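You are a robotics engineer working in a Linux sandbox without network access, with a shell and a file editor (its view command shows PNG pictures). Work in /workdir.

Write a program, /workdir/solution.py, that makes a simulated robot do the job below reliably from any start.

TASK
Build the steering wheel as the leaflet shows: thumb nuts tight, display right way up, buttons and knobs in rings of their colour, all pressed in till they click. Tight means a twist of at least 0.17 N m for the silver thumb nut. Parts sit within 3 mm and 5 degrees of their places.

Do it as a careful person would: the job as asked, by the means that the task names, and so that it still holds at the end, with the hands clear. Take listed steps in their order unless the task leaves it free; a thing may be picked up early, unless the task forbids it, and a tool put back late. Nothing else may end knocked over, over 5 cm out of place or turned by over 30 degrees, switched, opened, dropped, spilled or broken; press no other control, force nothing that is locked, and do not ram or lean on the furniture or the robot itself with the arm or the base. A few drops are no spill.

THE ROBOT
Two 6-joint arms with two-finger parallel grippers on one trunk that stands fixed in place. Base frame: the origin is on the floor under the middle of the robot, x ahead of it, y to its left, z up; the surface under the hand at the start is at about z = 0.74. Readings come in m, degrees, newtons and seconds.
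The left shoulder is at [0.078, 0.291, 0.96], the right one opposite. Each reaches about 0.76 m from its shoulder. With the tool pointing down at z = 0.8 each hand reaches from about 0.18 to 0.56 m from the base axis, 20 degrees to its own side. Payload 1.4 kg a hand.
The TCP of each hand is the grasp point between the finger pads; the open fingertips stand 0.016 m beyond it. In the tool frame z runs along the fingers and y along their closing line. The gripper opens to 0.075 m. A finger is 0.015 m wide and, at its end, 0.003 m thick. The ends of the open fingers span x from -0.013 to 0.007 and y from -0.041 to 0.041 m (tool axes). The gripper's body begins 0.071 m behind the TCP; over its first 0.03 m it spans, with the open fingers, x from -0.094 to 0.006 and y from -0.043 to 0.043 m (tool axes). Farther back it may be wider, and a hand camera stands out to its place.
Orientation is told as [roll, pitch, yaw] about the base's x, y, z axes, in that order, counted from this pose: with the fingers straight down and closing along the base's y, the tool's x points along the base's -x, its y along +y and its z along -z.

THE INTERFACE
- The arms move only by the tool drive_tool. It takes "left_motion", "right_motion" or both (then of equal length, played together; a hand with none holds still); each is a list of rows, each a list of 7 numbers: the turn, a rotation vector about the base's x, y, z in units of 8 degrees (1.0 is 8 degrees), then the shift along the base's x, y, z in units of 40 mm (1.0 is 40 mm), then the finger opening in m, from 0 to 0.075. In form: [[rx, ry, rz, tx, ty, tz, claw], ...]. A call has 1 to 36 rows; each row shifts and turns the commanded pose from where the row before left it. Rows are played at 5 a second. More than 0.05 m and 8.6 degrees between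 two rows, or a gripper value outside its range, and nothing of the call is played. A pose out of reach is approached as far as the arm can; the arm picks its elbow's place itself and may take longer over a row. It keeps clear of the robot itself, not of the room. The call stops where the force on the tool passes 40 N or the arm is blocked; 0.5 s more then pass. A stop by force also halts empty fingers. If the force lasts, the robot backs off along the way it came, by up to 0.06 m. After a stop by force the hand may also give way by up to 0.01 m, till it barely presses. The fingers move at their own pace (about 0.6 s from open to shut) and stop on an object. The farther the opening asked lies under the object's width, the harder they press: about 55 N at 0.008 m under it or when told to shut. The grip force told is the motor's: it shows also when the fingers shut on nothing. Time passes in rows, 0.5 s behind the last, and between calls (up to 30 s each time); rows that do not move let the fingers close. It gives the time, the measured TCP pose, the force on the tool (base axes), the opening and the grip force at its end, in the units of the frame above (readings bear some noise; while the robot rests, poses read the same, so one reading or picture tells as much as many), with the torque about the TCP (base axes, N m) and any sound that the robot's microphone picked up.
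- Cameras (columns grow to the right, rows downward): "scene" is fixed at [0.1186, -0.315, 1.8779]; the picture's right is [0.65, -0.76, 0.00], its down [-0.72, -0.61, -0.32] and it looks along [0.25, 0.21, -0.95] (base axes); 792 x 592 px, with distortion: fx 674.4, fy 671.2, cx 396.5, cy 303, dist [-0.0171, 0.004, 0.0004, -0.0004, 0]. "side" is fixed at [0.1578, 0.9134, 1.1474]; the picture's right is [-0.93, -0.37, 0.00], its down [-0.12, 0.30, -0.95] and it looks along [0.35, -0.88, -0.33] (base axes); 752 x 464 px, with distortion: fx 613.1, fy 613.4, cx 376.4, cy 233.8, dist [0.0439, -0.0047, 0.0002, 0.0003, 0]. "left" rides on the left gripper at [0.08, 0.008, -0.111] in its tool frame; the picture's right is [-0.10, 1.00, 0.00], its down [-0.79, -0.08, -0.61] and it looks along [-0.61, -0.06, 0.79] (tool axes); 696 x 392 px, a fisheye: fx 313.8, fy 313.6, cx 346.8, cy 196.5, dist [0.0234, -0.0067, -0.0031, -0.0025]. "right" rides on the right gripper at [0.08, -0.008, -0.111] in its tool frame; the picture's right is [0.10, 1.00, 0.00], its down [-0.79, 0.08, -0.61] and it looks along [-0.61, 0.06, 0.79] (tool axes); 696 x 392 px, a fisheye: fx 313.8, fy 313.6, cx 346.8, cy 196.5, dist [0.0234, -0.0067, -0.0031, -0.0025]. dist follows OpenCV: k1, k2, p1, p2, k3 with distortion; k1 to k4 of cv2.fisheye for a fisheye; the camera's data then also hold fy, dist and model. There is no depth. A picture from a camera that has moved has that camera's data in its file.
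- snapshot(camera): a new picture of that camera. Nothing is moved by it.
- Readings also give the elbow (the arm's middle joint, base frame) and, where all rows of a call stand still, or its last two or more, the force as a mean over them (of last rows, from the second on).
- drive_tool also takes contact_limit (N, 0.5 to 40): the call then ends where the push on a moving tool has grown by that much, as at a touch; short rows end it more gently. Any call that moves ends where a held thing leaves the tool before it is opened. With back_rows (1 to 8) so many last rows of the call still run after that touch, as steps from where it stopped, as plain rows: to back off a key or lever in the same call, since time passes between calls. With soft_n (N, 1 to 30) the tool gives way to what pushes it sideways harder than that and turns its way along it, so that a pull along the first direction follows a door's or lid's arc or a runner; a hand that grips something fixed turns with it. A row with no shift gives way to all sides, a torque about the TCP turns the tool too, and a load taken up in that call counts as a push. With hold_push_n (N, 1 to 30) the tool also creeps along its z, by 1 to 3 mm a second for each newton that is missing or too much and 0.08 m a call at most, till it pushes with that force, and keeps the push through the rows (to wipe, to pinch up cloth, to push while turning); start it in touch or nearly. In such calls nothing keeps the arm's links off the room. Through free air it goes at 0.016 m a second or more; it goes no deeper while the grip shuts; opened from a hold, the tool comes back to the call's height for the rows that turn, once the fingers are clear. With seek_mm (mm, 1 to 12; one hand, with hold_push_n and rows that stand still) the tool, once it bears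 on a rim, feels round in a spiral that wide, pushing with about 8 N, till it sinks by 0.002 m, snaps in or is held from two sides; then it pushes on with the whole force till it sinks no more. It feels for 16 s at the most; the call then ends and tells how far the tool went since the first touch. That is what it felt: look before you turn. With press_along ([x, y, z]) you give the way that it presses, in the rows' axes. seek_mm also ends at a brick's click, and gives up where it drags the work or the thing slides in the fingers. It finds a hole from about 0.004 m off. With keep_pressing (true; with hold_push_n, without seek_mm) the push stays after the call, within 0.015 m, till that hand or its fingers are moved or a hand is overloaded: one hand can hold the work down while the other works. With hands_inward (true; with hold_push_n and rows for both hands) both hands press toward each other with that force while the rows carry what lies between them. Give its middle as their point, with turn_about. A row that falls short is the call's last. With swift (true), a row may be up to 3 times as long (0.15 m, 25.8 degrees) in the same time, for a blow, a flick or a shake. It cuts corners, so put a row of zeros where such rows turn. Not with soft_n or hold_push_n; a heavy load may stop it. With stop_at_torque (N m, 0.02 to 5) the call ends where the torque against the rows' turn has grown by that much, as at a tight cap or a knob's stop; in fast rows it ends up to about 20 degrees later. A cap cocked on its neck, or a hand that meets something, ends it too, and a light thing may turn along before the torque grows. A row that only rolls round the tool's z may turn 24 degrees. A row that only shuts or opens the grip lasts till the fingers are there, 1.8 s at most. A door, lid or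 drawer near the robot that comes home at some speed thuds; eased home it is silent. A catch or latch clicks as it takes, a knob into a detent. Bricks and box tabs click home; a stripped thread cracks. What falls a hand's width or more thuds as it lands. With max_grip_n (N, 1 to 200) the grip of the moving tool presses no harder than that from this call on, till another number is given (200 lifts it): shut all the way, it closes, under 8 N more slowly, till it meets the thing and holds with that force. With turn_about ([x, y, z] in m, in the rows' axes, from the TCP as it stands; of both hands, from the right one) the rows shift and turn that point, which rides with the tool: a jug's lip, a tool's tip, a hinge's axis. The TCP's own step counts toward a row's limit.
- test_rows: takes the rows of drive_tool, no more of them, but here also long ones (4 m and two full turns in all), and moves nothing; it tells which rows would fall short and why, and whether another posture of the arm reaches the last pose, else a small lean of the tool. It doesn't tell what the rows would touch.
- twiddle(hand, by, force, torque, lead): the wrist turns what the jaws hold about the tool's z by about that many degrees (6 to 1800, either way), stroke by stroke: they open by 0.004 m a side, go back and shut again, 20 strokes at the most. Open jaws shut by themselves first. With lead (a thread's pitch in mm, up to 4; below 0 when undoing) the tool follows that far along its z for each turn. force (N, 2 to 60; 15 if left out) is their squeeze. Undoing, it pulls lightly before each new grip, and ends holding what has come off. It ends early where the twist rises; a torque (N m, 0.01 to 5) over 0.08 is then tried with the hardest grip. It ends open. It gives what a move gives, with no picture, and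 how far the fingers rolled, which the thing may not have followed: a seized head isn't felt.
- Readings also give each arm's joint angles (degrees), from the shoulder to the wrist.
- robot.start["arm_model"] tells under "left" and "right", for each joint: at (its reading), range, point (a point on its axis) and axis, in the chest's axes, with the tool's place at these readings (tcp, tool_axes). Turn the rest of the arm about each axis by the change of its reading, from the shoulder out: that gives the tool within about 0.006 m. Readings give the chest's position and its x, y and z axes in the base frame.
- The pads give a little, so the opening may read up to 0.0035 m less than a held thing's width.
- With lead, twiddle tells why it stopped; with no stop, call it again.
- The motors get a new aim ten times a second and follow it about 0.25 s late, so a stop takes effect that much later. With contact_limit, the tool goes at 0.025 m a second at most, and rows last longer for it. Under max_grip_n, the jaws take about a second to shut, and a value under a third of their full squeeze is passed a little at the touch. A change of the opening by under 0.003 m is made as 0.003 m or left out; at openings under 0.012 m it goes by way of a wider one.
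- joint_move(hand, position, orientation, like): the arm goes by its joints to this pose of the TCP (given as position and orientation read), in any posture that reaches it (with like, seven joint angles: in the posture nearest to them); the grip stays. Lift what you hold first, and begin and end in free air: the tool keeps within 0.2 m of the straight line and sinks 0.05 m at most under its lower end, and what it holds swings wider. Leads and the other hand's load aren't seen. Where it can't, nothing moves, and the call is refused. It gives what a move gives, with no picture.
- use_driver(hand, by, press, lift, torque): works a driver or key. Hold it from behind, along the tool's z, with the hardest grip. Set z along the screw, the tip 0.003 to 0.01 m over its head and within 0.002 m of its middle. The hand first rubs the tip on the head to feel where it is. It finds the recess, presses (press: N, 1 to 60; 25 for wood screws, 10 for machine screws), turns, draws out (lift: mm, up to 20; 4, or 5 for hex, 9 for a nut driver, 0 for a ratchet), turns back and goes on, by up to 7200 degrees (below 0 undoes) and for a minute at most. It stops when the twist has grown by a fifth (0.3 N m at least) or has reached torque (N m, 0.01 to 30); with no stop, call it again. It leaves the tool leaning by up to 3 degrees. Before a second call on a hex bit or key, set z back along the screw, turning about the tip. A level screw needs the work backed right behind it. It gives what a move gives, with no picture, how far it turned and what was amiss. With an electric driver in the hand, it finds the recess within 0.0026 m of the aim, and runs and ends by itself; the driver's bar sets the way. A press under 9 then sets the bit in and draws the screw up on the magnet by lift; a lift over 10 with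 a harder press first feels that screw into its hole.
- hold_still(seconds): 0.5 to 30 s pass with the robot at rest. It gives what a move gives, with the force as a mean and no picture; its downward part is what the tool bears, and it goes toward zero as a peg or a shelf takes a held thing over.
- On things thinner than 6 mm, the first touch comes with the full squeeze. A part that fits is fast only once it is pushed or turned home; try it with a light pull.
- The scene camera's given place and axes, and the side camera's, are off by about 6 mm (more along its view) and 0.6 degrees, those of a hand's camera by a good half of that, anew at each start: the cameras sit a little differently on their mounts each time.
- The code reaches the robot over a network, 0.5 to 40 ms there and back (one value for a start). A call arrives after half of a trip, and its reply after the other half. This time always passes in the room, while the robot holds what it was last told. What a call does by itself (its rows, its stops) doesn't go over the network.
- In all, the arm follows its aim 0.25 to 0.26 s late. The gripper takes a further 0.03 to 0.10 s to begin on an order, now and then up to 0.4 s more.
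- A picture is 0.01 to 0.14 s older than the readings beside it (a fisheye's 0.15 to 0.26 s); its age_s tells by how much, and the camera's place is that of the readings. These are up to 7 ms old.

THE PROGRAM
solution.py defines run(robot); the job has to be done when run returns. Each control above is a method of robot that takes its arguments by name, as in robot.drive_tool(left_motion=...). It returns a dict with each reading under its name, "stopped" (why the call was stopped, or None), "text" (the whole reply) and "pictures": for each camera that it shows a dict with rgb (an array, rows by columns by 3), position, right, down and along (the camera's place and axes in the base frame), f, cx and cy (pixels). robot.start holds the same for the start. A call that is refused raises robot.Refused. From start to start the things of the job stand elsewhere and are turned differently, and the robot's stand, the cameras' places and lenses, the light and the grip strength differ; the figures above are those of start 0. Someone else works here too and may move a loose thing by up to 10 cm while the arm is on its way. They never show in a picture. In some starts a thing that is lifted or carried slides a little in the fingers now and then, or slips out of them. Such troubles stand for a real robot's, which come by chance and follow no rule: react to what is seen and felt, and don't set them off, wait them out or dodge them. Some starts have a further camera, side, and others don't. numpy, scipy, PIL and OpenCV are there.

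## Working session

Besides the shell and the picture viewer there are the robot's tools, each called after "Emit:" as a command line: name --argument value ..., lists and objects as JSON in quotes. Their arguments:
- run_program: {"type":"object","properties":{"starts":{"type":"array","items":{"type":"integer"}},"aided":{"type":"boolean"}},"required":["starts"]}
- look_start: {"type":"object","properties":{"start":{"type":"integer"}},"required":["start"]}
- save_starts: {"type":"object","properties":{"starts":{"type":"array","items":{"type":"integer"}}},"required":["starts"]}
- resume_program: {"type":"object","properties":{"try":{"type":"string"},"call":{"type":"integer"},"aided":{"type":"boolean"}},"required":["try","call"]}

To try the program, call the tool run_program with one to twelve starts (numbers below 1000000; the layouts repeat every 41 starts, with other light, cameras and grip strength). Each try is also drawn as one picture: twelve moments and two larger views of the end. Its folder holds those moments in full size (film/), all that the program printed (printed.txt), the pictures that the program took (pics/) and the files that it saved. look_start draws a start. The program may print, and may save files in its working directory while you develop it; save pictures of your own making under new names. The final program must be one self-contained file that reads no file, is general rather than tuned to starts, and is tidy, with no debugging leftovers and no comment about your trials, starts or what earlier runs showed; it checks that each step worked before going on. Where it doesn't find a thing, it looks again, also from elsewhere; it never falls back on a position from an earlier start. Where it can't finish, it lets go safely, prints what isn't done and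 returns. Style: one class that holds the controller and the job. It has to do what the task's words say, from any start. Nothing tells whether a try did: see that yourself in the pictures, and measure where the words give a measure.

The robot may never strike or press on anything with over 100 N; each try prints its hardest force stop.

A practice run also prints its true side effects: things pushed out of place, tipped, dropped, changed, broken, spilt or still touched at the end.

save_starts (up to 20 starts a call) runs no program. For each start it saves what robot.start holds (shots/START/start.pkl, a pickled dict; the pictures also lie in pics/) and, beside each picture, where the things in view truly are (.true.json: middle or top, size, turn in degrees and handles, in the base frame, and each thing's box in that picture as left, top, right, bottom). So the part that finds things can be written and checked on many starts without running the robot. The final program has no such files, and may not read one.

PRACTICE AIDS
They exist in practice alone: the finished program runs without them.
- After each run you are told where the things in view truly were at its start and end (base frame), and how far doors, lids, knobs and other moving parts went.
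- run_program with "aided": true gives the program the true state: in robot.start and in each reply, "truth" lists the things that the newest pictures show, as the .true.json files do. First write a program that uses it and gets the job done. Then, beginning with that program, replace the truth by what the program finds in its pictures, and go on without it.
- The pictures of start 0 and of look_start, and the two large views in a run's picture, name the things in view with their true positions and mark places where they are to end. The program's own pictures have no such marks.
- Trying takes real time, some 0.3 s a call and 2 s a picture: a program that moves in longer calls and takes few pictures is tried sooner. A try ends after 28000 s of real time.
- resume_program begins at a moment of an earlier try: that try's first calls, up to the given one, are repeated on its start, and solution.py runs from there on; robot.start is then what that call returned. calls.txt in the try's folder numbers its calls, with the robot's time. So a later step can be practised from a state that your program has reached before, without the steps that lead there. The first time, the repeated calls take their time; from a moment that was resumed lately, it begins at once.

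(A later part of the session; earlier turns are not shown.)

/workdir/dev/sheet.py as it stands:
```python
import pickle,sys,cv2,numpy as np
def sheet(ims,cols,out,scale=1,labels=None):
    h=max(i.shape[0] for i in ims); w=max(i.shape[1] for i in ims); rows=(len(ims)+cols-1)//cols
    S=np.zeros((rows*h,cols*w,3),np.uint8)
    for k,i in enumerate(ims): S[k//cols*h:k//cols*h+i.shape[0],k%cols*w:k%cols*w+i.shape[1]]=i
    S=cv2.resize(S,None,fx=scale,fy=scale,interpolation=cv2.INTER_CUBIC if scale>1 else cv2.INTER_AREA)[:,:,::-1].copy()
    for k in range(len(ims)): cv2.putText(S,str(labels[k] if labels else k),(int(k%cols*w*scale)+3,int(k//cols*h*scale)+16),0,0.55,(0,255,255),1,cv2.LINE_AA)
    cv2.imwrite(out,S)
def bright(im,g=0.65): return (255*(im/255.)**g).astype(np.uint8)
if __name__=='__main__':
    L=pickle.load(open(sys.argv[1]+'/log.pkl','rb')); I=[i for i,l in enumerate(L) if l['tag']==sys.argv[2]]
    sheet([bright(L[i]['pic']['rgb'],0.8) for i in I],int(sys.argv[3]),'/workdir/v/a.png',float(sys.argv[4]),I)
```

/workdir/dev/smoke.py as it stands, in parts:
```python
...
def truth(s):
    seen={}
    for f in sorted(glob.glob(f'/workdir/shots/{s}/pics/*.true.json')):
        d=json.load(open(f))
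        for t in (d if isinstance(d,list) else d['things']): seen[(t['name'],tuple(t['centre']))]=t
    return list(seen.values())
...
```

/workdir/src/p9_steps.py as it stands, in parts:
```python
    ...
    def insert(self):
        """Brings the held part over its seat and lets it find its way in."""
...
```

```bash
cd /workdir && cat src/p6_find.py dev/hook.py build.py dev/smoke.py dev/L dev/M dev/p3.py dev/bel.py
```

```text
# ---------------------------------------------------------------- finding things by their colours
# A tint is the logarithm of brightness, of red over green and of green over blue, less those of the bench.

TINT_AXES = np.array([[1 / 3, 1, 0], [1 / 3, -1, 1], [1 / 3, 0, -1]], np.float32)
TINTS = {"bench": ((-0.1, 0, 0), (0.35, 0.04, 0.06)), "wood": ((-0.2, 0.17, 0.22), (0.3, 0.07, 0.1)),
         "white": ((0.12, -0.075, -0.17), (0.3, 0.05, 0.07)), "grey": ((-0.6, -0.14, -0.28), (0.3, 0.08, 0.12)),
         "black": ((-1.1, -0.07, -0.19), (0.3, 0.08, 0.12)), "screen": ((0, -0.2, -0.06), (0.35, 0.06, 0.09)),
         "red": ((-0.75, 0.95, -0.08), (0.35, 0.25, 0.15)), "yellow": ((-0.5, 0.14, 0.88), (0.35, 0.1, 0.25)),
         "green": ((-0.68, -0.69, 0.33), (0.35, 0.25, 0.2)),
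         "orange": ((-0.53, 0.51, 0.44), (0.35, 0.14, 0.18)), "blue": ((-0.57, -0.45, -0.73), (0.35, 0.16, 0.2)),
         "purple": ((-0.59, 0.38, -0.95), (0.35, 0.18, 0.28))}
IN_SOCKET, SOCKET_ODDS = -1, 1.25
GRID_STEP = 3 * MM
GRID = np.stack(np.meshgrid(np.arange(-0.05, 0.95, GRID_STEP), np.arange(-0.9, 0.7, GRID_STEP), [TABLE]), -1)[:, :, 0]


def seen_at(view, image, points):
    """What an image of the view holds at these points of the room."""
    return sample(image, to_pixels(view["picture"], carry(inverse(view["camera"]), points)))


def tints_of(view):
    tints = np.log(view["image"] + 0.03) @ TINT_AXES
    points = GRID[40:-60:4, 70:-60:4]
    samples = seen_at(view, tints, points).reshape(-1, 3)
    areas = seen_at(view, view["open"], points).ravel() / np.linalg.norm(points.reshape(-1, 3) - view["camera"][:3, 3], axis=1) ** 3
    bench = np.array([-0.55, 0.13, 0.3])
    for width in (2.0, 1.5, 1.0, 0.7, 0.5, 0.5):
        weights = areas * np.exp(-0.5 * (((samples - bench) / (width * np.array([0.3, 0.04, 0.06]))) ** 2).sum(1)) + 1e-30
        bench = weights @ samples / weights.sum()
    return tints - bench.astype(np.float32)


def colours_of(view):
    """For each colour, an image of how surely each pixel shows it."""
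    if "colours" not in view:
        tints = tints_of(view)
        likeness = {name: np.exp(-0.5 * (((tints - mean) / width) ** 2).sum(2)) for name, (mean, width) in TINTS.items()}
        total = sum(likeness.values()) + 0.01
        maps = {name: (view["open"] * image / total).astype(np.float32) for name, image in likeness.items()}
        maps["dark"] = np.clip(-2.5 * tints[..., 0] - 0.6, 0, 1) * (maps["grey"] + maps["black"] + maps["bench"] + maps["white"])
        maps["paper"] = maps["white"] + maps["grey"] / 2
        maps["rubber"] = maps["grey"] + maps["black"]
        golden = np.clip((cv2.GaussianBlur(tints[..., 1], (0, 0), 1.0) - 0.09) / 0.06, 0, 1) / 2
        maps["gold"], maps["yellow"] = maps["yellow"] * (0.5 + golden), maps["yellow"] * (1 - golden)
        view["colours"] = maps
    return view["colours"]


def paint_score(view, item, poses, floors, grounds):
    """How well a view shows a thing's colours at these poses, on floors of these heights and colours."""
    def project(points):
        points = np.einsum("nij,mj->nmi", poses[:, :3, :3], points) + poses[:, None, :3, 3]
        return to_pixels(view["picture"], carry(inverse(view["camera"]), points)), points[..., 2] > floors[:, None]

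    colours, matching, seen, whole = colours_of(view), 0.0, 1e-6, 1e-6
    for points, colour, weight in item["paint"]:
        pixels, showing = project(points)
        weights = showing * weight / len(points)
        matching += (sample(colours[colour], pixels) * weights).sum(1)
        seen, whole = seen + (sample(view["open"], pixels) * weights).sum(1), whole + weights.sum(1)
    pixels, _ = project(item["halo"])
    around, ground = sample(view["open"], pixels).sum(1) + 1e-6, sample(colours["bench"], pixels).sum(1)
    for colour in set(grounds) - {"bench"}:
        ground += sample(colours[colour], pixels).sum(1) * (grounds == colour)
    spill = sample(colours[item["paint"][0][1]], pixels).sum(1) / around
    in_sight = np.minimum(np.minimum(seen / whole, around / pixels.shape[1]) / 0.55, 1.0)
    return (matching / seen - spill) * np.minimum(0.5 + ground / around, 1.0) * in_sight ** 0.7


def blobs(view, item, size, near, screens):
    """The places a little over the bench behind which a patch of the thing's colour and size shows."""
    points, cells = GRID + 0.012 * UP, size / GRID_STEP
    flat = seen_at(view, colours_of(view)[item["paint"][0][1]], points)
    strength = cv2.GaussianBlur(flat, (0, 0), 0.35 * cells) - cv2.GaussianBlur(flat, (0, 0), 0.9 * cells)
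    peaks = (strength >= cv2.dilate(strength, np.ones((int(cells) | 1,) * 2))) & (strength > 0.04)
    if near is not None:
        peaks &= np.linalg.norm(points[..., :2] - near[0][:2], axis=2) < near[1] + size
    places = points[peaks][np.argsort(-strength[peaks])]
    for planes in screens:
        places = places[~hidden(view["camera"][:3, 3], places, planes, 0.0)]
    return places[:12]


def top_under(point, tops):
    """The height and the colour of what lies under a point."""
    found = [(T[2, 3] + height * MM, colour) for T, (outline, height, colour) in tops
             if cv2.pointPolygonTest(outline.astype(np.float32), tuple(carry(inverse(T), point)[:2] / MM), False) >= 0]
    return max(found, default=(TABLE, "bench"))


def first_guesses(view, item, places, tops):
    """A thing in all its rests and turns on the lines of sight to these places: pose, floor, its colour, and rest."""
    eye, guesses = view["camera"][:3, 3], []
    for place, (rest, resting) in itertools.product(places, enumerate(item["rests"])):
        centre = carry(resting, middle_of(item))
        yaws = (0,) if item["turns"] is ANY_TURN and abs(resting[2, 2]) > 0.99 else ANY_TURN
        for floor in {TABLE, *(T[2, 3] + top[1] * MM for T, top in tops)}:
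            point = eye + (place - eye) * (floor + centre[2] - eye[2]) / (place[2] - eye[2])
            height, ground = top_under(point, tops)
            if height == floor:
                guesses += [(shift(*point[:2], floor) @ spin("z", yaw) @ shift(*-centre[:2]) @ resting,
                             floor, item.get("ground", ground), rest) for yaw in yaws]
    return guesses


def sightings(view, item, tops=(), sockets=(), near=None, screens=()):
    """The likeliest poses of a thing in a view, best first: it rests on the bench or on a top, or stands in a socket."""
    middle, size = middle_of(item), np.linalg.norm(item["halo"] - item["halo"].mean(0), axis=1).mean()
    guesses = first_guesses(view, item, blobs(view, item, size, near, screens), tops)
    guesses += [(T, T[2, 3], top_under(T[:3, 3], tops)[1], IN_SOCKET) for T in sockets]
    if not guesses:
        return []
    poses, floors, grounds, rests = (np.array(column) for column in zip(*guesses))
    axes = np.concatenate([np.zeros((1, 3)), np.eye(3), -np.eye(3)])
    rounds = [(np.array(list(itertools.product(np.linspace(-0.7, 0.7, 5 if size > 0.06 else 0), np.linspace(-0.7, 0.7, 5), [0]))
                        + [(0, 0, 0)]), 0.1)]
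    rounds += [(axes * stride, min(0.04 / stride, 0.7)) for stride in np.geomspace(0.25, 0.02, 16)]
    for (moves, alike), keep in zip(rounds, np.geomspace(240, 30, len(rounds)).astype(int)):
        tried = np.repeat(poses[:, None], len(moves), axis=1)
        pivots, free = poses[:, :3, :3] @ middle, (rests != IN_SOCKET) | (moves.max() < 0.06)
        across = unit(poses[:, :3, 1] * (1, 1, 0))
        for index, (x, y, yaw) in enumerate(moves):
            twist = turn(UP * yaw)
            tried[free, index, :3, :3] = twist @ poses[free, :3, :3]
            tried[free, index, :3, 3] += (pivots - pivots @ twist.T + size * (x * np.cross(across, UP) + y * across))[free]
        scores = paint_score(view, item, tried.reshape(-1, 4, 4), floors.repeat(len(moves)), grounds.repeat(len(moves)))
        scores = scores.reshape(len(poses), -1) * np.array(item["odds"] + [SOCKET_ODDS])[rests, None]
        order = np.argsort(-scores.max(1))[:2 * keep]
        poses, scores = tried[order, scores.argmax(1)[order]], scores.max(1)[order]
        floors, grounds, rests = floors[order], grounds[order], rests[order]
        centres = poses[:, :3, :3] @ middle + poses[:, :3, 3]
        same = (np.linalg.norm(centres[:, None] - centres, axis=2) < size / 3) & (rests[:, None] == rests)
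        same &= np.einsum("aij,bij->ab", poses[:, :3, :3], poses[:, :3, :3]) > 1 + 2 * math.cos(alike)
        order = np.flatnonzero(~np.tril(same, -1).any(1))[:keep]
        poses, scores, floors, grounds, rests = poses[order], scores[order], floors[order], grounds[order], rests[order]
    return [{"pose": T, "paint": score, "rest": rest} for T, score, rest in zip(poses, scores, rests) if score > 0.25]
# ---- practice hooks
import pickle, time as _time, traceback
np.set_printoptions(precision=1, suppress=True, linewidth=220)
U6 = np.array([1e3, 1e3, 1e3, 57.3, 57.3, 57.3])
_W = WheelBuilder
_state = dict(calls=0, truth=None, time=0.0, fails={})
_log = open('log.txt', 'w')
STATE, MAXFAIL, STOP_AFTER, PICS = None, 4, None, True
def say(*a): print(f"[{_state['calls']}]", *a, file=_log, flush=True)
NAMES = {'paddle bar': ('shift paddle bar', (0, -.4, 2)), 'spacer': ('wheel spacer', (0, -8, 7)), 'wheel plate': ('steering wheel plate', (0, 11, 2)), 'clamp plate': ('clamp plate', (0, -8, 4)), 'display': ('dash display', (0, 0, 4))}
for _c in BUTTONS: NAMES[_c + ' button'] = (_c + ' push button', (0, 0, .5))
for _c in KNOBS: NAMES[_c + ' knob'] = (_c + ' rotary knob', (0, 0, 3))
for _i in range(3): NAMES[f'thumb nut {_i + 1}'] = ('silver thumb nut', (0, 0, 6.3))
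def show(T): return np.r_[T[:3, 3] * 1e3, heading(T[:3, 0]), math.degrees(math.acos(min(T[2, 2], 1)))]
def showtool(T): return np.r_[T[:3, 3] * 1e3, wrap(heading(T[:3, 1]) - 90), math.degrees(math.asin(-T[2, 0])), math.degrees(math.asin(T[2, 1]))]
def true_of(b, name, T=None):
    if name not in NAMES or not _state['truth'] or name not in b.value: return ''
    T = b.where(name) if T is None else T
    n, c = NAMES[name]; P = carry(T, np.array(c) * MM); L = [t for t in _state['truth'] if t['name'] == n]
    if not L: return ''
    t = min(L, key=lambda t: np.linalg.norm(P - t['centre']))
    return f"| true {(np.array(t['centre']) * 1e3).round().astype(int)} y{t['yaw']:.0f} t{t['tilt']} bel-true {(P - t['centre']) * 1e3} y{heading(T[:3, 0]):.0f} t{show(T)[4]:.0f}"
def _short(s):
    for a, c in (('the force on the tool changed by as much as was asked', 'TOUCH'), ("; the commanded pose now lies on the row's line, as far along as the tool got", ''), ('; the commanded pose is now the measured one', ''), ('stopped in ', ''), (' (right hand)', ''), (' (left hand)', '')): s = s.replace(a, c)
    return s
class _Spy:
    def __init__(s, robot): s._r = robot; s.start = robot.start; s.Refused = robot.Refused; _state['truth'] = robot.start.get('truth')
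    def __getattr__(s, name):
        f = getattr(s._r, name)
        def call(**kw):
            try: r = f(**kw)
            finally: _state['calls'] += 1
            if r.get('truth'): _state['truth'] = r['truth']
            _state['time'] = r.get('time', _state['time'])
            extra = {k.replace('the left tool ', '').replace('the right tool ', '')[:24]: v for k, v in r.items() if 'joints allow' not in k and k not in ('taken', 'stops so far', 'text', 'pictures', 'truth', 'stopped', 'time', 'chest position', 'chest axes') and not k.startswith(('left_', 'right_', 'left joints', 'right joints', 'taken', 'stopped in'))}
            if name == 'drive_tool':
                h = 'left' if 'left_motion' in kw else 'right'; o = {k: v for k, v in kw.items() if 'motion' not in k and k != 'press_along'}
                say(f"    d {h[0]} n{len(kw[h + '_motion'])} t{r['time']:.0f}", o or '', 'F', np.array(r.get(h + '_mean force', r[h + '_contact_force'])), 'tz', r[h + '_torque'][2], 'w%.1f g%.0f' % (r[h + '_grip_width'] * 1e3, r[h + '_gripper_force']), _short(r.get('stopped') or ''), extra or '')
            return r
        return call
_init = _W.__init__
def _init2(self, robot): _init(self, _Spy(robot))
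_W.__init__ = _init2
_KEYS = ('value', 'carrier', 'slot', 'angles', 'opening', 'told_mount', 'known', 'seated', 'blocks', 'false_places')
_snap = _W.snap
def _snap2(self, camera):
    v = _snap(self, camera); v['n'] = _state['calls']
    if PICS:
        v['draw'] = cv2.resize((255 * (v['picture']['rgb'] / 255.) ** .75).astype(np.uint8), None, fx=2, fy=2, interpolation=cv2.INTER_CUBIC)
        cv2.imwrite(f"o{v['n']:04d}.jpg", v['draw'][:, :, ::-1], [cv2.IMWRITE_JPEG_QUALITY, 80])
        pickle.dump(dict(picture={k: x for k, x in v['picture'].items() if k != 'rgb'}, name=camera, belief={k: getattr(self, k) for k in _KEYS}, spread=self.spread.astype(np.float32),
                     reading={k: x for k, x in self.reading.items() if k not in ('pictures', 'text', 'truth')}, truth=_state['truth']), open(f"s{v['n']:04d}.pkl", 'wb'))
    return v
_W.snap = _snap2
def _dots(b, view, name, shape, T, good):
    if not PICS: return
    view['camera'] = b.where(view['name'] + ' camera')
    t = edge_table(view, shape or b.things[name]['shape'], T, b.screens(view, name), 3)
    if t is not None:
        ok = (t['weights'] * np.exp(-.5 * (t['offsets'] / .8) ** 2)).sum(1) > .2
        for p, o in zip(t['pixels'], ok): cv2.circle(view['draw'], tuple(np.round(((p + .5) * 2 - .5) * 8).astype(int)), 7, ((0, 255, 0) if good else (255, 255, 0)) if o else (255, 0, 255), -1, cv2.LINE_AA, 3)
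        cv2.imwrite(f"o{view['n']:04d}.jpg", view['draw'][:, :, ::-1], [cv2.IMWRITE_JPEG_QUALITY, 80])
_observe = _W.observe
def _observe2(self, view, name, *a, **k):
    box, used = [], []; m, ac = self.measure, self.accept
    self.measure = lambda *a, **k: box.append(m(*a, **k)) or box[-1]
    self.accept = lambda f: (used.append(f), ac(f))
    try: good = _observe(self, view, name, *a, **k)
    finally: del self.measure, self.accept
    f = used[-1] if used else box[0]
    _dots(self, view, name, k.get('shape'), self.where(name), good)
    held = self.held and self.held['part']['name'] == name
    say(f"   see {view['name'][0]} {name} {'ok' if good else 'NO'}{' WIDE' if f is not box[0] else ''}", '/'.join('%.2f' % x['merit'] for x in box), f"n{f['count']}", f['step'] * U6, 'sd', np.sqrt(np.diag(f['doubt'])) * U6, true_of(self, name))
    return good
_W.observe = _observe2
_note = _W.note
def _note2(self, view, s):
    _note(self, view, s); n = s['item']['name']; _dots(self, view, n, None, self.where(n), True)
    say(f"   spot {view['name'][0]} {n} {s['score']:.2f} p{s['paint']:.2f} e{s['share']:.2f} r{s['rest']}", show(self.where(n)).round().astype(int), true_of(self, n))
_W.note = _note2
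def _trace(fn, text=None, after=None):
    f = getattr(_W, fn)
    def g(self, *a, **k):
        if text: say(' ', fn, text(self, *a, **k))
        try: r = f(self, *a, **k)
        except Trouble as e:
            if not hasattr(e, 'said'): e.said = 1; say('TROUBLE in', fn, e)
            raise
        if after: say(' ', fn, '->', after(self, r, *a, **k))
        return r
    setattr(_W, fn, g)
_trace('plan', after=lambda b, w, p, *a, **k: f"{w['hand']} cost {w['cost']:.2f} tool {showtool(b.where(p['name']) @ w['pose']).round().astype(int)} rel pitch {math.degrees(math.acos(-w['pose'][2, 2])):.0f} w{w['width'] * 1e3:.1f} " + ('seat' if w['place'] is None else f"place {show(w['place']).round().astype(int)}"))
_trace('search', lambda b, items: [i['name'] for i in items][:4], lambda b, r, items: ['missing'] + [i['name'] for i in items if i['name'] not in b.known])
_trace('height_over_seat', after=lambda b, r: '%.1f' % (r * 1e3))
_trace('look_at_work', after=lambda b, r, h: (step_between(b.seat_of(b.held['part']), b.where(b.held['part']['name']))[:3] * 1e3, 'tilt %.1f' % show(b.where(b.held['part']['name']))[4]))
_trace('seen_at_seat', after=lambda b, r, h, p, t: (None if r is None else r * U6, true_of(b, p['name'], b.seat_of(p))))
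_trace('plan_strokes', after=lambda b, r, p: (r[0], 'pitch %.0f' % showtool(r[1])[4], round(r[2]), round(r[3])))
for _fn in ('pick', 'inspect', 'insert', 'seat', 'tighten', 'travel', 'drive'): _trace(_fn)
for _fn in ('recover', 'lay_down', 'release', 'press_with_tips', 'drag'):
    if hasattr(_W, _fn): _trace(_fn, lambda *a, **k: '')
_work = _W.work_on
def _work2(self, part, aside=False):
    n = part['name']
    if n in self.done: return True
    if STOP_AFTER and STOP_AFTER in self.done: raise Trouble('enough')
    if _state['fails'].get(n, 0) >= MAXFAIL:
        if part['kind'] == 'plate': raise Trouble('gave up on ' + n)
        say('GIVE UP', n); print('GIVE UP', n); self.done.append(n); return True
    d = {k: v for k, v in self.__dict__.items() if k not in ('robot', 'parts', 'fixtures', 'things') and not callable(v)}
    d['reading'] = {k: v for k, v in self.reading.items() if k not in ('pictures', 'truth')}; d['calls'] = _state['calls']
    if not self.held: pickle.dump(d, open(f"c{_state['calls']:04d}.pkl", 'wb'))
    say('====', n, 'aside' * aside, 't%.0f' % _state['time'])
    ok = _work(self, part, aside)
    if not ok: _state['fails'][n] = _state['fails'].get(n, 0) + 1
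    return ok
_W.work_on = _work2
_hemmed = _W.is_hemmed_in
_W.is_hemmed_in = lambda self, part: not self.seated and _hemmed(self, part)
def restore(robot):
    import base64, zlib
    d = pickle.loads(zlib.decompress(base64.b64decode(STATE))); _state['calls'] = d.pop('calls')
    b = WheelBuilder.__new__(WheelBuilder); b.__dict__.update(d); b.robot = _Spy(robot)
    b.fixtures, b.parts = make_fixtures(), make_parts(); b.things = {i['name']: i for i in b.fixtures + b.parts}; b.survey = lambda: None
    return b
def run(robot):
    try: (restore(robot) if STATE else WheelBuilder(robot)).run()
    except Exception: say(traceback.format_exc()); raise
    say('END t%.0f' % _state['time'])
import sys,glob,base64,zlib
"""build.py [dev script ... @state.pkl]: joins the sources; with a script, adds the practice hooks and that script"""
s=''.join(open(f).read() for f in sorted(glob.glob('/workdir/src/p*.py')))
for f in sys.argv[1:]:
    if f==sys.argv[1]: s+='\n\n'+open('/workdir/dev/hook.py').read()
    if f.startswith('@'): s+='\n\nSTATE = '+repr(base64.b64encode(zlib.compress(open(f[1:],'rb').read())))+'\n'
    elif '=' in f: s+='\n'+f+'\n'
    elif f!='-': s+='\n\n'+open(f).read()
open('/workdir/solution.py','w').write(s)
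"""runs the job against a perfect stand-in robot without pictures"""
import sys,os,pickle,glob,json,time
os.makedirs('/tmp/smoke',exist_ok=True); os.chdir('/tmp/smoke')
exec(compile(''.join(open(f).read() for f in sorted(glob.glob('/workdir/src/p*.py')))+'\n'+open('/workdir/dev/hook.py').read(),'src','exec'))
PICS=False
def truth(s):
    seen={}
    for f in sorted(glob.glob(f'/workdir/shots/{s}/pics/*.true.json')):
        d=json.load(open(f))
        for t in (d if isinstance(d,list) else d['things']): seen[(t['name'],tuple(t['centre']))]=t
    return list(seen.values())
class Fake:
    class Refused(Exception): pass
    def __init__(s,st): s.start=st; s.T={h:told_tool(st,h) for h in HANDS}; s.w={h:.075 for h in HANDS}; s.t=0; s.b=None; s.n=0; s.worst=9
    def drive_tool(s,**k):
        h='left' if 'left_motion' in k else 'right'; m=3 if k.get('swift') else 1; r={'stopped':None}
        assert 1<=len(k[h+'_motion'])<=36
        for row in k[h+'_motion']:
            row=np.array(row); assert np.linalg.norm(row[:3])*8<8.6*m and np.linalg.norm(row[3:6])*.04<.05*m and 0<=row[6]<=.075,row
            s.T[h]=nudge(s.T[h],np.r_[row[3:6]*.04,np.radians(row[:3]*8)]); s.w[h]=row[6]; s.t+=.2
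            if joint_room(arm_angles(h,s.T[h]))<-1: say('BEYOND',np.degrees(arm_angles(h,s.T[h])))
        s.t+=.5
        if k.get('hold_push_n',0)>=18: r['heard']='snap'
        for g in HANDS:
            r[g+'_position']=s.T[g][:3,3]; r[g+'_orientation']=Rotation.from_matrix((s.T[g]@TOOL_DOWN)[:3,:3]).as_euler('xyz',degrees=True)
            r[g+'_grip_width']=s.w[g] if s.w[g]>0 else s.want; r[g+'_gripper_force']=24; r[g+'_contact_force']=[0,0,0]; r[g+'_torque']=[0,0,.5*(0<s.w[g]<.016)]
        r['time']=s.t; return r
def world(s,yaw0=180):
    st=pickle.load(open(f'/workdir/shots/{s}/start.pkl','rb')); f=Fake(st); f.want=.02; b=WheelBuilder(f); out,b.bare=pickle.load(open(f'/workdir/dev/worlds/world{s}.pkl','rb')); L=truth(s)
    if 'jig' not in out:
        J={0:(.487,-.043),8:(.44,-.11),12:(.49,-.05),20:(.44,-.14),21:(.44,-.04),24:(.44,.0),33:(.49,-.1),37:(.44,-.1),34:(.49,0)}[s]; out['jig']=shift(*J,TABLE)@spin('z',-90)
    for n,d in (('rack',shift(0,-.198)),('tray',shift(.31,.01)),('leaflet',shift(0,.195)@b.fixtures[3]['rests'][0])): out.setdefault(n,out['jig']@d)
    for p in b.parts:
        n=p['name']
        if n not in NAMES: continue
        t=[t for t in L if t['name']==NAMES[n][0]][int(n[-1])-1 if 'nut' in n else 0]
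        if t['tilt']>30: out[n]=pose(t['centre'])@spin('z',t['yaw']+yaw0)@spin('y',t['tilt'])@shift(z=-.0005)
        else: out[n]=pose(t['centre'])@spin('z',t['yaw'])@pose(-np.array(NAMES[n][1])*MM)
    b.known=set(out)
    for n,P in out.items(): b.believe(n,P,spread_of(1,1,1,1,1,1))
    b.snap=lambda c:{'name':c}; b.observe=lambda *a,**k:True
    b.spot=lambda v,items,near=None:[i['name'] for i in items]; b.search=lambda items:None
    b.seen_at_seat=lambda *a:np.zeros(6); b.height_over_seat=lambda:0.0
    plan=b.plan
    def plan2(*a,**k):
        w=plan(*a,**k); f.want=w['width']-.001; return w
    b.plan=plan2
    return b
if __name__=='__main__':
    for s in sys.argv[1:]:
        t=time.time(); b=world(int(s)); b.run(); print(s,'robot time',b.reading['time'],'calls',_state['calls'],'cpu',time.time()-t)
#!/bin/bash
# L run start from to [width]: lines of a log
awk -v a=$3 -v b=$4 '{n=substr($1,2,length($1)-2)+0} n>=a && n<=b' /workdir/runs/*$1_start$2/log.txt | sed 's/  */ /g; s/\[ /[/g; s/ \]/]/g; s/np.float64//g; s/array//g' | cut -c1-${5:-190}
#!/usr/bin/env python
"""M run start n n n ... [crop=x0,y0,x1,y1] [cols=3] [w=464]: montage of overlay pictures into v/a.png"""
import sys,glob,cv2,numpy as np
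a=[x for x in sys.argv[1:] if '=' not in x]; o=dict(x.split('=') for x in sys.argv[1:] if '=' in x)
ims=[];run,start=a[0],a[1]
for n in a[2:]:
    if ':' in n: start,n=n.split(':')
    d=glob.glob(f'/workdir/runs/*{run}_start{start}')[0]
    if 'raw' in o:
        import os; A=sorted(int(os.path.basename(f)[1:5]) for f in glob.glob(d+'/s[0-9]*.pkl')); B=sorted((int(os.path.basename(f).split('_')[0]),f) for f in glob.glob(d+'/pics/*.png') if not os.path.basename(f).startswith('000_')); im=cv2.imread(B[len(B)-len(A)+A.index(int(n))][1]); im=cv2.resize((255*(im/255.)**.75).astype(np.uint8),None,fx=2,fy=2,interpolation=cv2.INTER_CUBIC)
    else: im=cv2.imread(f'{d}/o{int(n):04d}.jpg')
    if 'crop' in o: x0,y0,x1,y1=[2*int(v) for v in o['crop'].split(',')]; im=im[y0:y1,x0:x1]
    w=int(o.get('w',464)); im=cv2.resize(im,(w,im.shape[0]*w//im.shape[1]),interpolation=cv2.INTER_AREA)
    cv2.putText(im,f'{start}:{n}',(4,14),0,.5,(0,255,255)); ims.append(im)
c=min(int(o.get('cols',3)),len(ims)); h=max(i.shape[0] for i in ims); ims=[np.pad(i,((0,h-i.shape[0]),(0,0),(0,0))) for i in ims]
ims+=[0*ims[0]]*(-len(ims)%c)
cv2.imwrite('/workdir/v/a.png',np.vstack([np.hstack(ims[i:i+c]) for i in range(0,len(ims),c)]))
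import sys; sys.path.insert(0,'/workdir/dev')
from smoke import *
import smoke
for s in map(int,sys.argv[1:]):
    b=world(s); out=[]
    for p in b.parts:
        n=p['name']
        if n not in b.known: out.append(f'{n}:unknown'); continue
        T=b.where(n); r=min(np.linalg.norm((T[:3,3]-shoulder_of(h))[:2]) for h in HANDS)
        best=min(b.resting_costs(h,p,T[None],p['holds'],b.obstacles([n])).min() for h in HANDS)
        free=min(b.resting_costs(h,p,T[None],p['holds'],[]).min() for h in HANDS)
        h=min(HANDS,key=lambda h:np.linalg.norm((T[:3,3]-shoulder_of(h))[:2]))
        ax=T[:3,2] if p['turns'] is ANY_TURN else T[:3,0]
        if best>1.6: out.append(f"{n} {(T[:3,3]*1e3).round().astype(int)} r{r:.2f} ax{wrap(heading(ax)-heading(T[:3,3]-shoulder_of(h)),180):.0f} t{math.degrees(math.acos(min(T[2,2],1))):.0f} c{best:.1f} {'FAR' if free>1.6 else 'hem'}")
        b.known.discard(n)
    print(s,'; '.join(out),flush=True)
from core import *
import os,functools
PARTS=make_parts(); FIX=make_fixtures()
@functools.lru_cache(None)
def picmap(d):
    a=sorted(int(os.path.basename(f)[1:5]) for f in glob.glob(d+'/s[0-9]*.pkl'))
    b=sorted((int(os.path.basename(f).split('_')[0]),f) for f in glob.glob(d+'/pics/*.png') if not os.path.basename(f).startswith('000_'))
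    return dict(zip(a,[f for _,f in b[len(b)-len(a):]]))
def rundir(run,s): return glob.glob(f'/workdir/runs/*{run}_start{s}')[0]
def raw(run,s,n): return cv2.imread(picmap(rundir(run,s))[n])[:,:,::-1].copy()
def load(run,s,n):
    d=pickle.load(open(f'{rundir(run,s)}/s{n:04d}.pkl','rb')); b=WheelBuilder.__new__(WheelBuilder); b.__dict__.update(d['belief']); b.reading=d['reading']
    b.parts,b.fixtures=PARTS,FIX; b.things={p['name']:p for p in FIX+PARTS}; b.spread=d['spread'].astype(float); b.random=np.random.default_rng(0); b.held=None
    d['picture']['rgb']=raw(run,s,n)
    v={**make_view(d['picture'],b.where(d['name']+' camera'),b.own_solids(d['name'])),'name':d['name']}
    return b,v,d
def rect(v,T,x0,x1,y0,y1,k=3):
    X,Y=np.meshgrid(np.arange(x0,x1,1/k),np.arange(y1,y0,-1/k))
    P=carry(T,np.stack([X,Y,0*X],-1)*MM); px=to_pixels(v['picture'],carry(inverse(v['camera']),P))
    return cv2.remap(v['picture']['rgb'],px[...,0].astype(np.float32),px[...,1].astype(np.float32),cv2.INTER_CUBIC)
def grid(im,x0,x1,y0,y1,k=3,step=20):
    im=im.copy()
    for x in range(int(np.ceil(x0/step))*step,x1,step): cv2.line(im,(int((x-x0)*k),0),(int((x-x0)*k),8),(255,255,0)); cv2.putText(im,str(x),(int((x-x0)*k)-10,20),0,.35,(255,255,0))
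    for y in range(int(np.ceil(y0/step))*step,y1,step): cv2.line(im,(0,int((y1-y)*k)),(8,int((y1-y)*k)),(255,255,0)); cv2.putText(im,str(y),(10,int((y1-y)*k)+4),0,.35,(255,255,0))
    return im
def save(ims,cols=3):
    h=max(i.shape[0] for i in ims); w=max(i.shape[1] for i in ims); ims=[np.pad(i,((0,h-i.shape[0]),(0,w-i.shape[1]),(0,0))) for i in ims]; cols=min(cols,len(ims))
    ims+=[0*ims[0]]*(-len(ims)%cols); cv2.imwrite('/workdir/v/a.png',np.vstack([np.hstack(ims[i:i+cols]) for i in range(0,len(ims),cols)])[:,:,::-1])
def crop(im,x0,y0,x1,y1,z,g=.6): return cv2.resize((255*(im[y0:y1,x0:x1]/255.)**g).astype(np.uint8),None,fx=z,fy=z,interpolation=cv2.INTER_CUBIC)
```

View /workdir/start0/pics/000_scene.png

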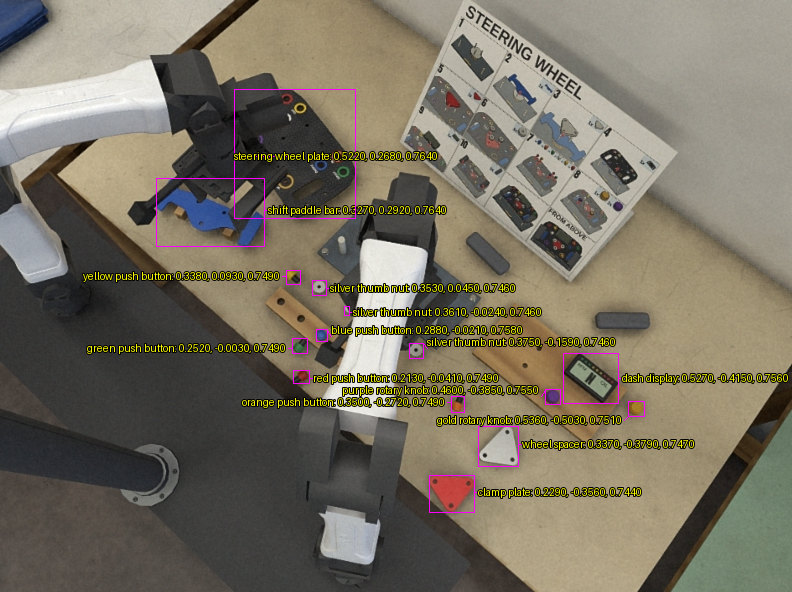

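```bash
cd /workdir && ls runs | tail -30; ls shots | wc -l; ls dev/worlds | wc -l; cat dev/core.py | head -60; cat dev/e8.py
```

```text
002_start1
005_start0
006_start0
007_start0
008_start0
008_start17
009_start0
010_start0
011_start0
012_start0
013_start0
014_start0
015_start0
016_start0
017_start1
017_start13
017_start26
017_start38
018_start0
018_start12
018_start20
018_start27
019_start0
47
41
import pickle,sys
import glob
exec(compile(''.join(open(f).read() for f in sorted(glob.glob('/workdir/src/p*.py'))),'src','exec'))
from sheet import sheet,bright
DOWN=np.diag([-1.,1.,-1.])
def read(r,h): return pose(r[h+'_position'],Rotation.from_euler('xyz',r[h+'_orientation'],degrees=True).as_matrix()@DOWN)
def gripper(w,g=0.0):
    S=[]
    for s in (1,-1):
        h=w*500
        P=[(7,0,16),(-4,0,16),(7,2.5,16),(-4,2.5,16),(7,0,-62),(7,30,-62),(-75,0,-62),(-75,28,-62)]
        S.append(solid([(x,s*(y+h),z) for x,y,z in P]))
    S.append(prism(rectangle(-94,12,-70,70),-90,-56))
    return S
def hview(l,camera=None):
    p=l['pic']; C=told_camera(p); U,_,V=np.linalg.svd(C[:3,:3]); C[:3,:3]=U@V
    if l['cam'] not in HANDS: return make_view(p,C)
    T=read(l['read'],l['cam'])
    if camera is not None: T=camera@inverse(C)@T; C=camera
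    return make_view(p,C,screens_of(gripper(l['read'][l['cam']+'_grip_width']),T))
def draw(view,shape,T,screens=(),k=2,im=None,crop=False):
    if im is None: im=cv2.resize(bright(view['picture']['rgb'],.8),None,fx=k,fy=k,interpolation=cv2.INTER_CUBIC)
    t=edge_table(view,shape,T,screens,3)
    if t is None: return im
    ok=(t['weights']*np.exp(-.5*(t['offsets']/.8)**2)).sum(1)>.2
    for p,o in zip(t['pixels'],ok): cv2.circle(im,tuple(np.round(((p+.5)*k-.5)*8).astype(int)),8,(0,255,0) if o else (255,0,255),-1,cv2.LINE_AA,3)
    if crop:
        c=(t['pixels'].min(0)+t['pixels'].max(0))/2*k; im=cv2.getRectSubPix(im,(crop,crop),tuple(map(float,c)))
    return im
def cov(*s): 
    s=np.array(s,float); return np.diag(np.r_[s[:3]*MM,np.radians(s[3:])]**2)
def learn(build,par,free,obs,iters=4,spread=None,verbose=True,wide=0):
    """obs: list of [view, T_expected, T_fit]; joint refinement of the dimensions"""
    for it in range(iters):
        shape=build(par); alt=[build({**par,k:par[k]+1e-4}) for k in free]
        H=np.eye(len(free))*0.05; g=np.zeros(len(free)); rs=[]
        for o in obs:
            view,T0,T=o[:3]; sp=spread if len(o)<4 else o[3]
            w=max(1.0,(wide or 1.8)*(1-it/max(iters-3,1)))
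            t=edge_table(view,shape,T,(),int(2.5*w+2))
            if t is None: continue
            T=o[2]=nudge(T,settle_edges(t,np.linalg.inv(sp),step_between(T,T0),[w]*4)[0])
            t=edge_table(view,shape,T,(),int(2.5*w+2))
            if t is None: continue
            b=t['weights']*np.exp(-.5*(t['offsets']/w)**2); tot=b.sum(1); tr=tot/(tot+.15); r=(b*t['offsets']).sum(1)/(tot+1e-9)
            eye=carry(inverse(T),view['camera'][:3,3]); P0=visible_edges(shape,eye)[0]; Jp=np.zeros((len(r),len(free)))
            for j,a in enumerate(alt):
                P1=visible_edges(a,eye)[0]
                if P1.shape!=P0.shape: continue
                d=(P1-P0)[t['keep']]@T[:3,:3].T/1e-4; d[np.linalg.norm(d,axis=1)>0.02]=0
                Jp[:,j]=(d*t['jacobian'][:,:3]).sum(1)
            J=t['jacobian']; pri=np.linalg.inv(sp); A=J.T@(J*tr[:,None])+np.pad(pri,(0,1))+np.diag([0]*6+[10.]); B=J.T@(Jp*tr[:,None]); ga=J.T@(tr*r)+np.r_[pri@step_between(T,T0),0]
            H+=Jp.T@(Jp*tr[:,None])-B.T@np.linalg.solve(A,B); g+=Jp.T@(tr*r)-B.T@np.linalg.solve(A,ga); rs.append((np.sqrt((tr*r*r).sum()/tr.sum()),tr.mean()/.85))
        d=np.linalg.solve(H,g)
        for k,x in zip(free,d): par[k]+=x
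    if verbose:
        print('rms,share',np.round(np.mean(rs,0),3),'min share',np.round(np.min(rs,0)[1],2)); sd=np.sqrt(np.diag(np.linalg.inv(H)))
        print(' '.join(f'{k}={par[k]:.2f}({s:.2f})' for k,s in zip(free,sd)))
    return par
def run(robot):
    b = WheelBuilder(robot); b.survey(); hand = 'right'; b.take_turn(hand)
    b.observe(b.look_at(hand, b.centre(b.things['tray']), 0, 10, .25), 'tray')
    def low(w):
        T = inverse(b.where('tray')) @ b.tool(hand)
        P = np.concatenate([FINGER_TIPS + (0, s * w / 2, 0) for s in (1, -1)])
        return 'tcp %.2f low %.2f pitch %.1f roll %.1f' % (T[2, 3] * 1e3 - 12, carry(T, P)[:, 2].min() * 1e3 - 12, *showtool(T)[4:])
    for w, pitches in ((.031, (-35, -25, -15, -5, 5, 15, 30, 45)), (0., (-20, 0, 30))):
        for pitch in pitches:
            best = None
            for yaw in range(-180, 180, 10):
                T = tool_pose((0, 0, 0), yaw, pitch); tips = carry(T, FINGER_TIPS); T[:3, 3] = carry(b.where('tray'), (-.066, 0, .012)) - tips[tips[:, 2].argmin()]
                e = b.ease(hand, (shift(z=.004) @ T)[None], w, b.obstacles())[0]
                if best is None or e > best[0]: best = e, T
            e, T = best
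            if e < .1: print('skip', pitch); continue
            on = inverse(b.where('tray')) @ T; at = lambda h: shift(z=h) @ b.where('tray') @ on
            b.opening[hand] = w; b.travel(hand, at(.04)); b.observe(b.snap(hand), 'tray'); b.glide(hand, at(.012)); b.observe(b.snap(hand), 'tray'); out = [low(w)]
            b.glide(hand, at(-.006), .03, contact_limit=4); out.append('read ' + low(w)[:20]); b.loosen(hand + ' play', np.eye(6) * PLAY ** 2 / 4); b.observe(b.snap(hand), 'tray'); out.append('F%.0f ' % b.reading[hand + '_contact_force'][2] + low(w))
            b.push(hand, 6); b.loosen(hand + ' play', np.eye(6) * PLAY ** 2 / 4); b.observe(b.snap(hand), 'tray'); out.append('F%.0f ' % b.reading[hand + '_contact_force'][2] + low(w))
            print(w, pitch, ' | '.join(out)); b.rise(hand, .04)
    b.park('right'); hand = 'left'; b.opening[hand] = .04
    b.travel(hand, tool_pose((.38, .15, .88), 0, 0)); rng = np.random.default_rng(0); res = []; t0 = _time.time()
    while len(res) < 420:
        yaw, pitch = rng.uniform(-200, 100), rng.uniform(-35, 50); y = rng.uniform(-.15, .5); z = rng.choice([.757, .78, .82, .87, .92])
        path = [tool_pose((x, y, z), yaw, pitch) for x in np.r_[.34, np.arange(.33, .12, -.007)]]
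        A = arm_angles(hand, np.array(path)); room = joint_room(A)
        if room[0] < 3 or room[8] < 1: continue
        path = path[:np.r_[np.flatnonzero(room < 0), len(path)][0]]
        a0 = b.angles[hand]; lead = [arm_pose(hand, a)[0] for a in np.linspace(a0, A[0], 6)[1:-1]]
        way = [b.aim[hand]] + lead + path
        steps = np.array([step_between(P, Q) for P, Q in zip(way, way[1:])])
        rows = np.column_stack([np.degrees(steps[:, 3:]) / 8, steps[:, :3] / .04, np.full(len(steps), .04)])
        try: r = robot.test_rows(left_motion=rows.tolist())
        except robot.Refused as e: r = {'text': 'REFUSED ' + str(e)}
        res.append((np.array(way[1:]), r['text'], {k: v for k, v in r.items() if k not in ('pictures', 'truth', 'text')}))
        if len(res) < 3: print(r['text'][:600])
        if _time.time() - t0 > 900: break
    pickle.dump(res, open('self.pkl', 'wb')); print(len(res), _time.time() - t0)
```

```bash
cd /workdir && cat > dev/st.py <<'E'
import sys; sys.path.insert(0,'/workdir/dev')
from smoke import *
import collections
C=collections.defaultdict(collections.Counter)
for s in range(41):
    for t in truth(s):
        k=t['name'].split()[-1]
        C[k][(int(round(t['tilt']/10)*10), int(round(t['centre'][2]*1000-740)))]+=1
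for k,v in C.items(): print(k, sorted(v.items()))
E
python dev/st.py; python dev/p3.py $(seq 0 40)
```

```text
bar [((0, 24), 41)]
spacer [((0, 7), 41)]
plate [((0, 4), 41), ((0, 24), 41)]
nut [((0, 6), 122), ((0, 7), 1)]
button [((0, 18), 38), ((70, 9), 40), ((90, 9), 168)]
knob [((0, 11), 41), ((0, 15), 41)]
display [((0, 12), 11), ((0, 16), 30)]
0 
1 orange button [ 190 -365  749] r0.14 ax4 t90 cinf hem; green button [ 347 -197  749] r0.30 ax9 t90 cinf hem
2 display [ 640 -386  752] r0.59 ax80 t0 cinf FAR; right grip [690  -3 748] r0.70 ax70 t0 cinf FAR
3 red button [ 329 -213  749] r0.28 ax-65 t73 cinf hem
4 red button [348 -71 749] r0.37 ax14 t73 cinf hem; display [ 623 -417  752] r0.58 ax-79 t0 cinf FAR; right grip [ 710 -268  748] r0.65 ax-53 t0 cinf FAR
5 white button [ 325 -191  749] r0.29 ax-80 t90 cinf hem; blue button [327 -67 749] r0.35 ax48 t90 cinf hem
6 yellow button [241  86 749] r0.28 ax-88 t90 cinf hem; red button [238  -4 749] r0.35 ax35 t73 cinf hem
7 left grip [ 682 -364  748] r0.63 ax-60 t0 cinf FAR
8 blue button [184 -78 749] r0.25 ax-87 t90 cinf hem; green button [192  -4 749] r0.32 ax83 t90 cinf hem
9 display [ 754 -359  748] r0.70 ax30 t0 cinf hem; left grip [ 786 -470  748] r0.75 ax-86 t0 cinf FAR; right grip [ 803 -715  748] r0.85 ax29 t0 cinf FAR
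10 left grip [ 672 -238  748] r0.61 ax79 t0 cinf FAR
11 blue button [346 -38 749] r0.39 ax68 t90 cinf hem; gold knob [ 742 -501  748] r0.71 ax16 t0 cinf FAR; left grip [686 -31 748] r0.68 ax66 t0 cinf FAR
12 
13 clamp plate [ 737 -575  740] r0.73 ax-74 t0 cinf FAR; left grip [ 595 -784  748] r0.72 ax41 t0 cinf FAR
14 white button [320 -46 749] r0.36 ax50 t90 cinf hem
15 display [ 615 -388  752] r0.56 ax-81 t0 cinf FAR; left grip [655 -69 748] r0.64 ax82 t0 cinf FAR
16 yellow button [437 188 749] r0.39 ax87 t90 cinf hem; display [ 610 -307  752] r0.55 ax-87 t0 cinf FAR; left grip [704  35 748] r0.70 ax49 t0 cinf hem; right grip [728 -95 748] r0.70 ax-78 t0 cinf FAR
17 
18 right grip [ 653 -142  748] r0.61 ax73 t0 cinf FAR
19 
20 
21 yellow button [190  55 749] r0.28 ax-86 t90 cinf hem; green button [188   1 749] r0.33 ax75 t90 cinf hem; left grip [ 665 -341  748] r0.61 ax80 t0 cinf FAR
22 
23 display [ 647 -290  748] r0.59 ax78 t0 cinf FAR
24 blue button [234 -91 749] r0.27 ax-25 t90 cinf hem; yellow button [353  32 749] r0.40 ax77 t90 cinf hem; red button [ 234 -153  749] r0.23 ax-28 t73 cinf hem; green button [226   2 749] r0.34 ax47 t90 cinf hem; right grip:unknown
25 display [ 608 -235  748] r0.55 ax-81 t0 cinf FAR
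26 display [ 697 -316  752] r0.64 ax-81 t0 cinf FAR
27 display [ 743 -262  748] r0.68 ax-65 t0 cinf FAR
28 
29 display [ 700 -416  748] r0.65 ax67 t0 cinf FAR; right grip:unknown
30 spacer [696 -55 740] r0.68 ax-86 t0 c1.7 hem
31 display [ 644 -343  752] r0.59 ax-68 t0 cinf FAR; left grip [636 -82 748] r0.62 ax-85 t0 cinf hem
32 left grip [ 732 -468  748] r0.69 ax89 t0 cinf FAR
33 
34 
35 display [ 703 -364  752] r0.65 ax-57 t0 cinf FAR
36 
37 yellow button [272  39 749] r0.34 ax-43 t90 cinf hem; orange button [ 201 -328  749] r0.14 ax-5 t90 cinf hem; green button [273 -16 749] r0.36 ax-43 t90 cinf hem
38 red button [ 421 -257  749] r0.36 ax81 t73 cinf hem; display [ 682 -509  752] r0.66 ax-74 t0 cinf FAR; left grip [ 614 -769  748] r0.73 ax40 t0 cinf FAR
39 spacer [707 -97 740] r0.68 ax-23 t0 c1.7 hem; display [ 698 -360  752] r0.64 ax-68 t0 cinf FAR
40 display [ 704 -425  752] r0.66 ax-78 t0 cinf FAR; left grip [ 701 -151  748] r0.66 ax-55 t0 cinf FAR
```

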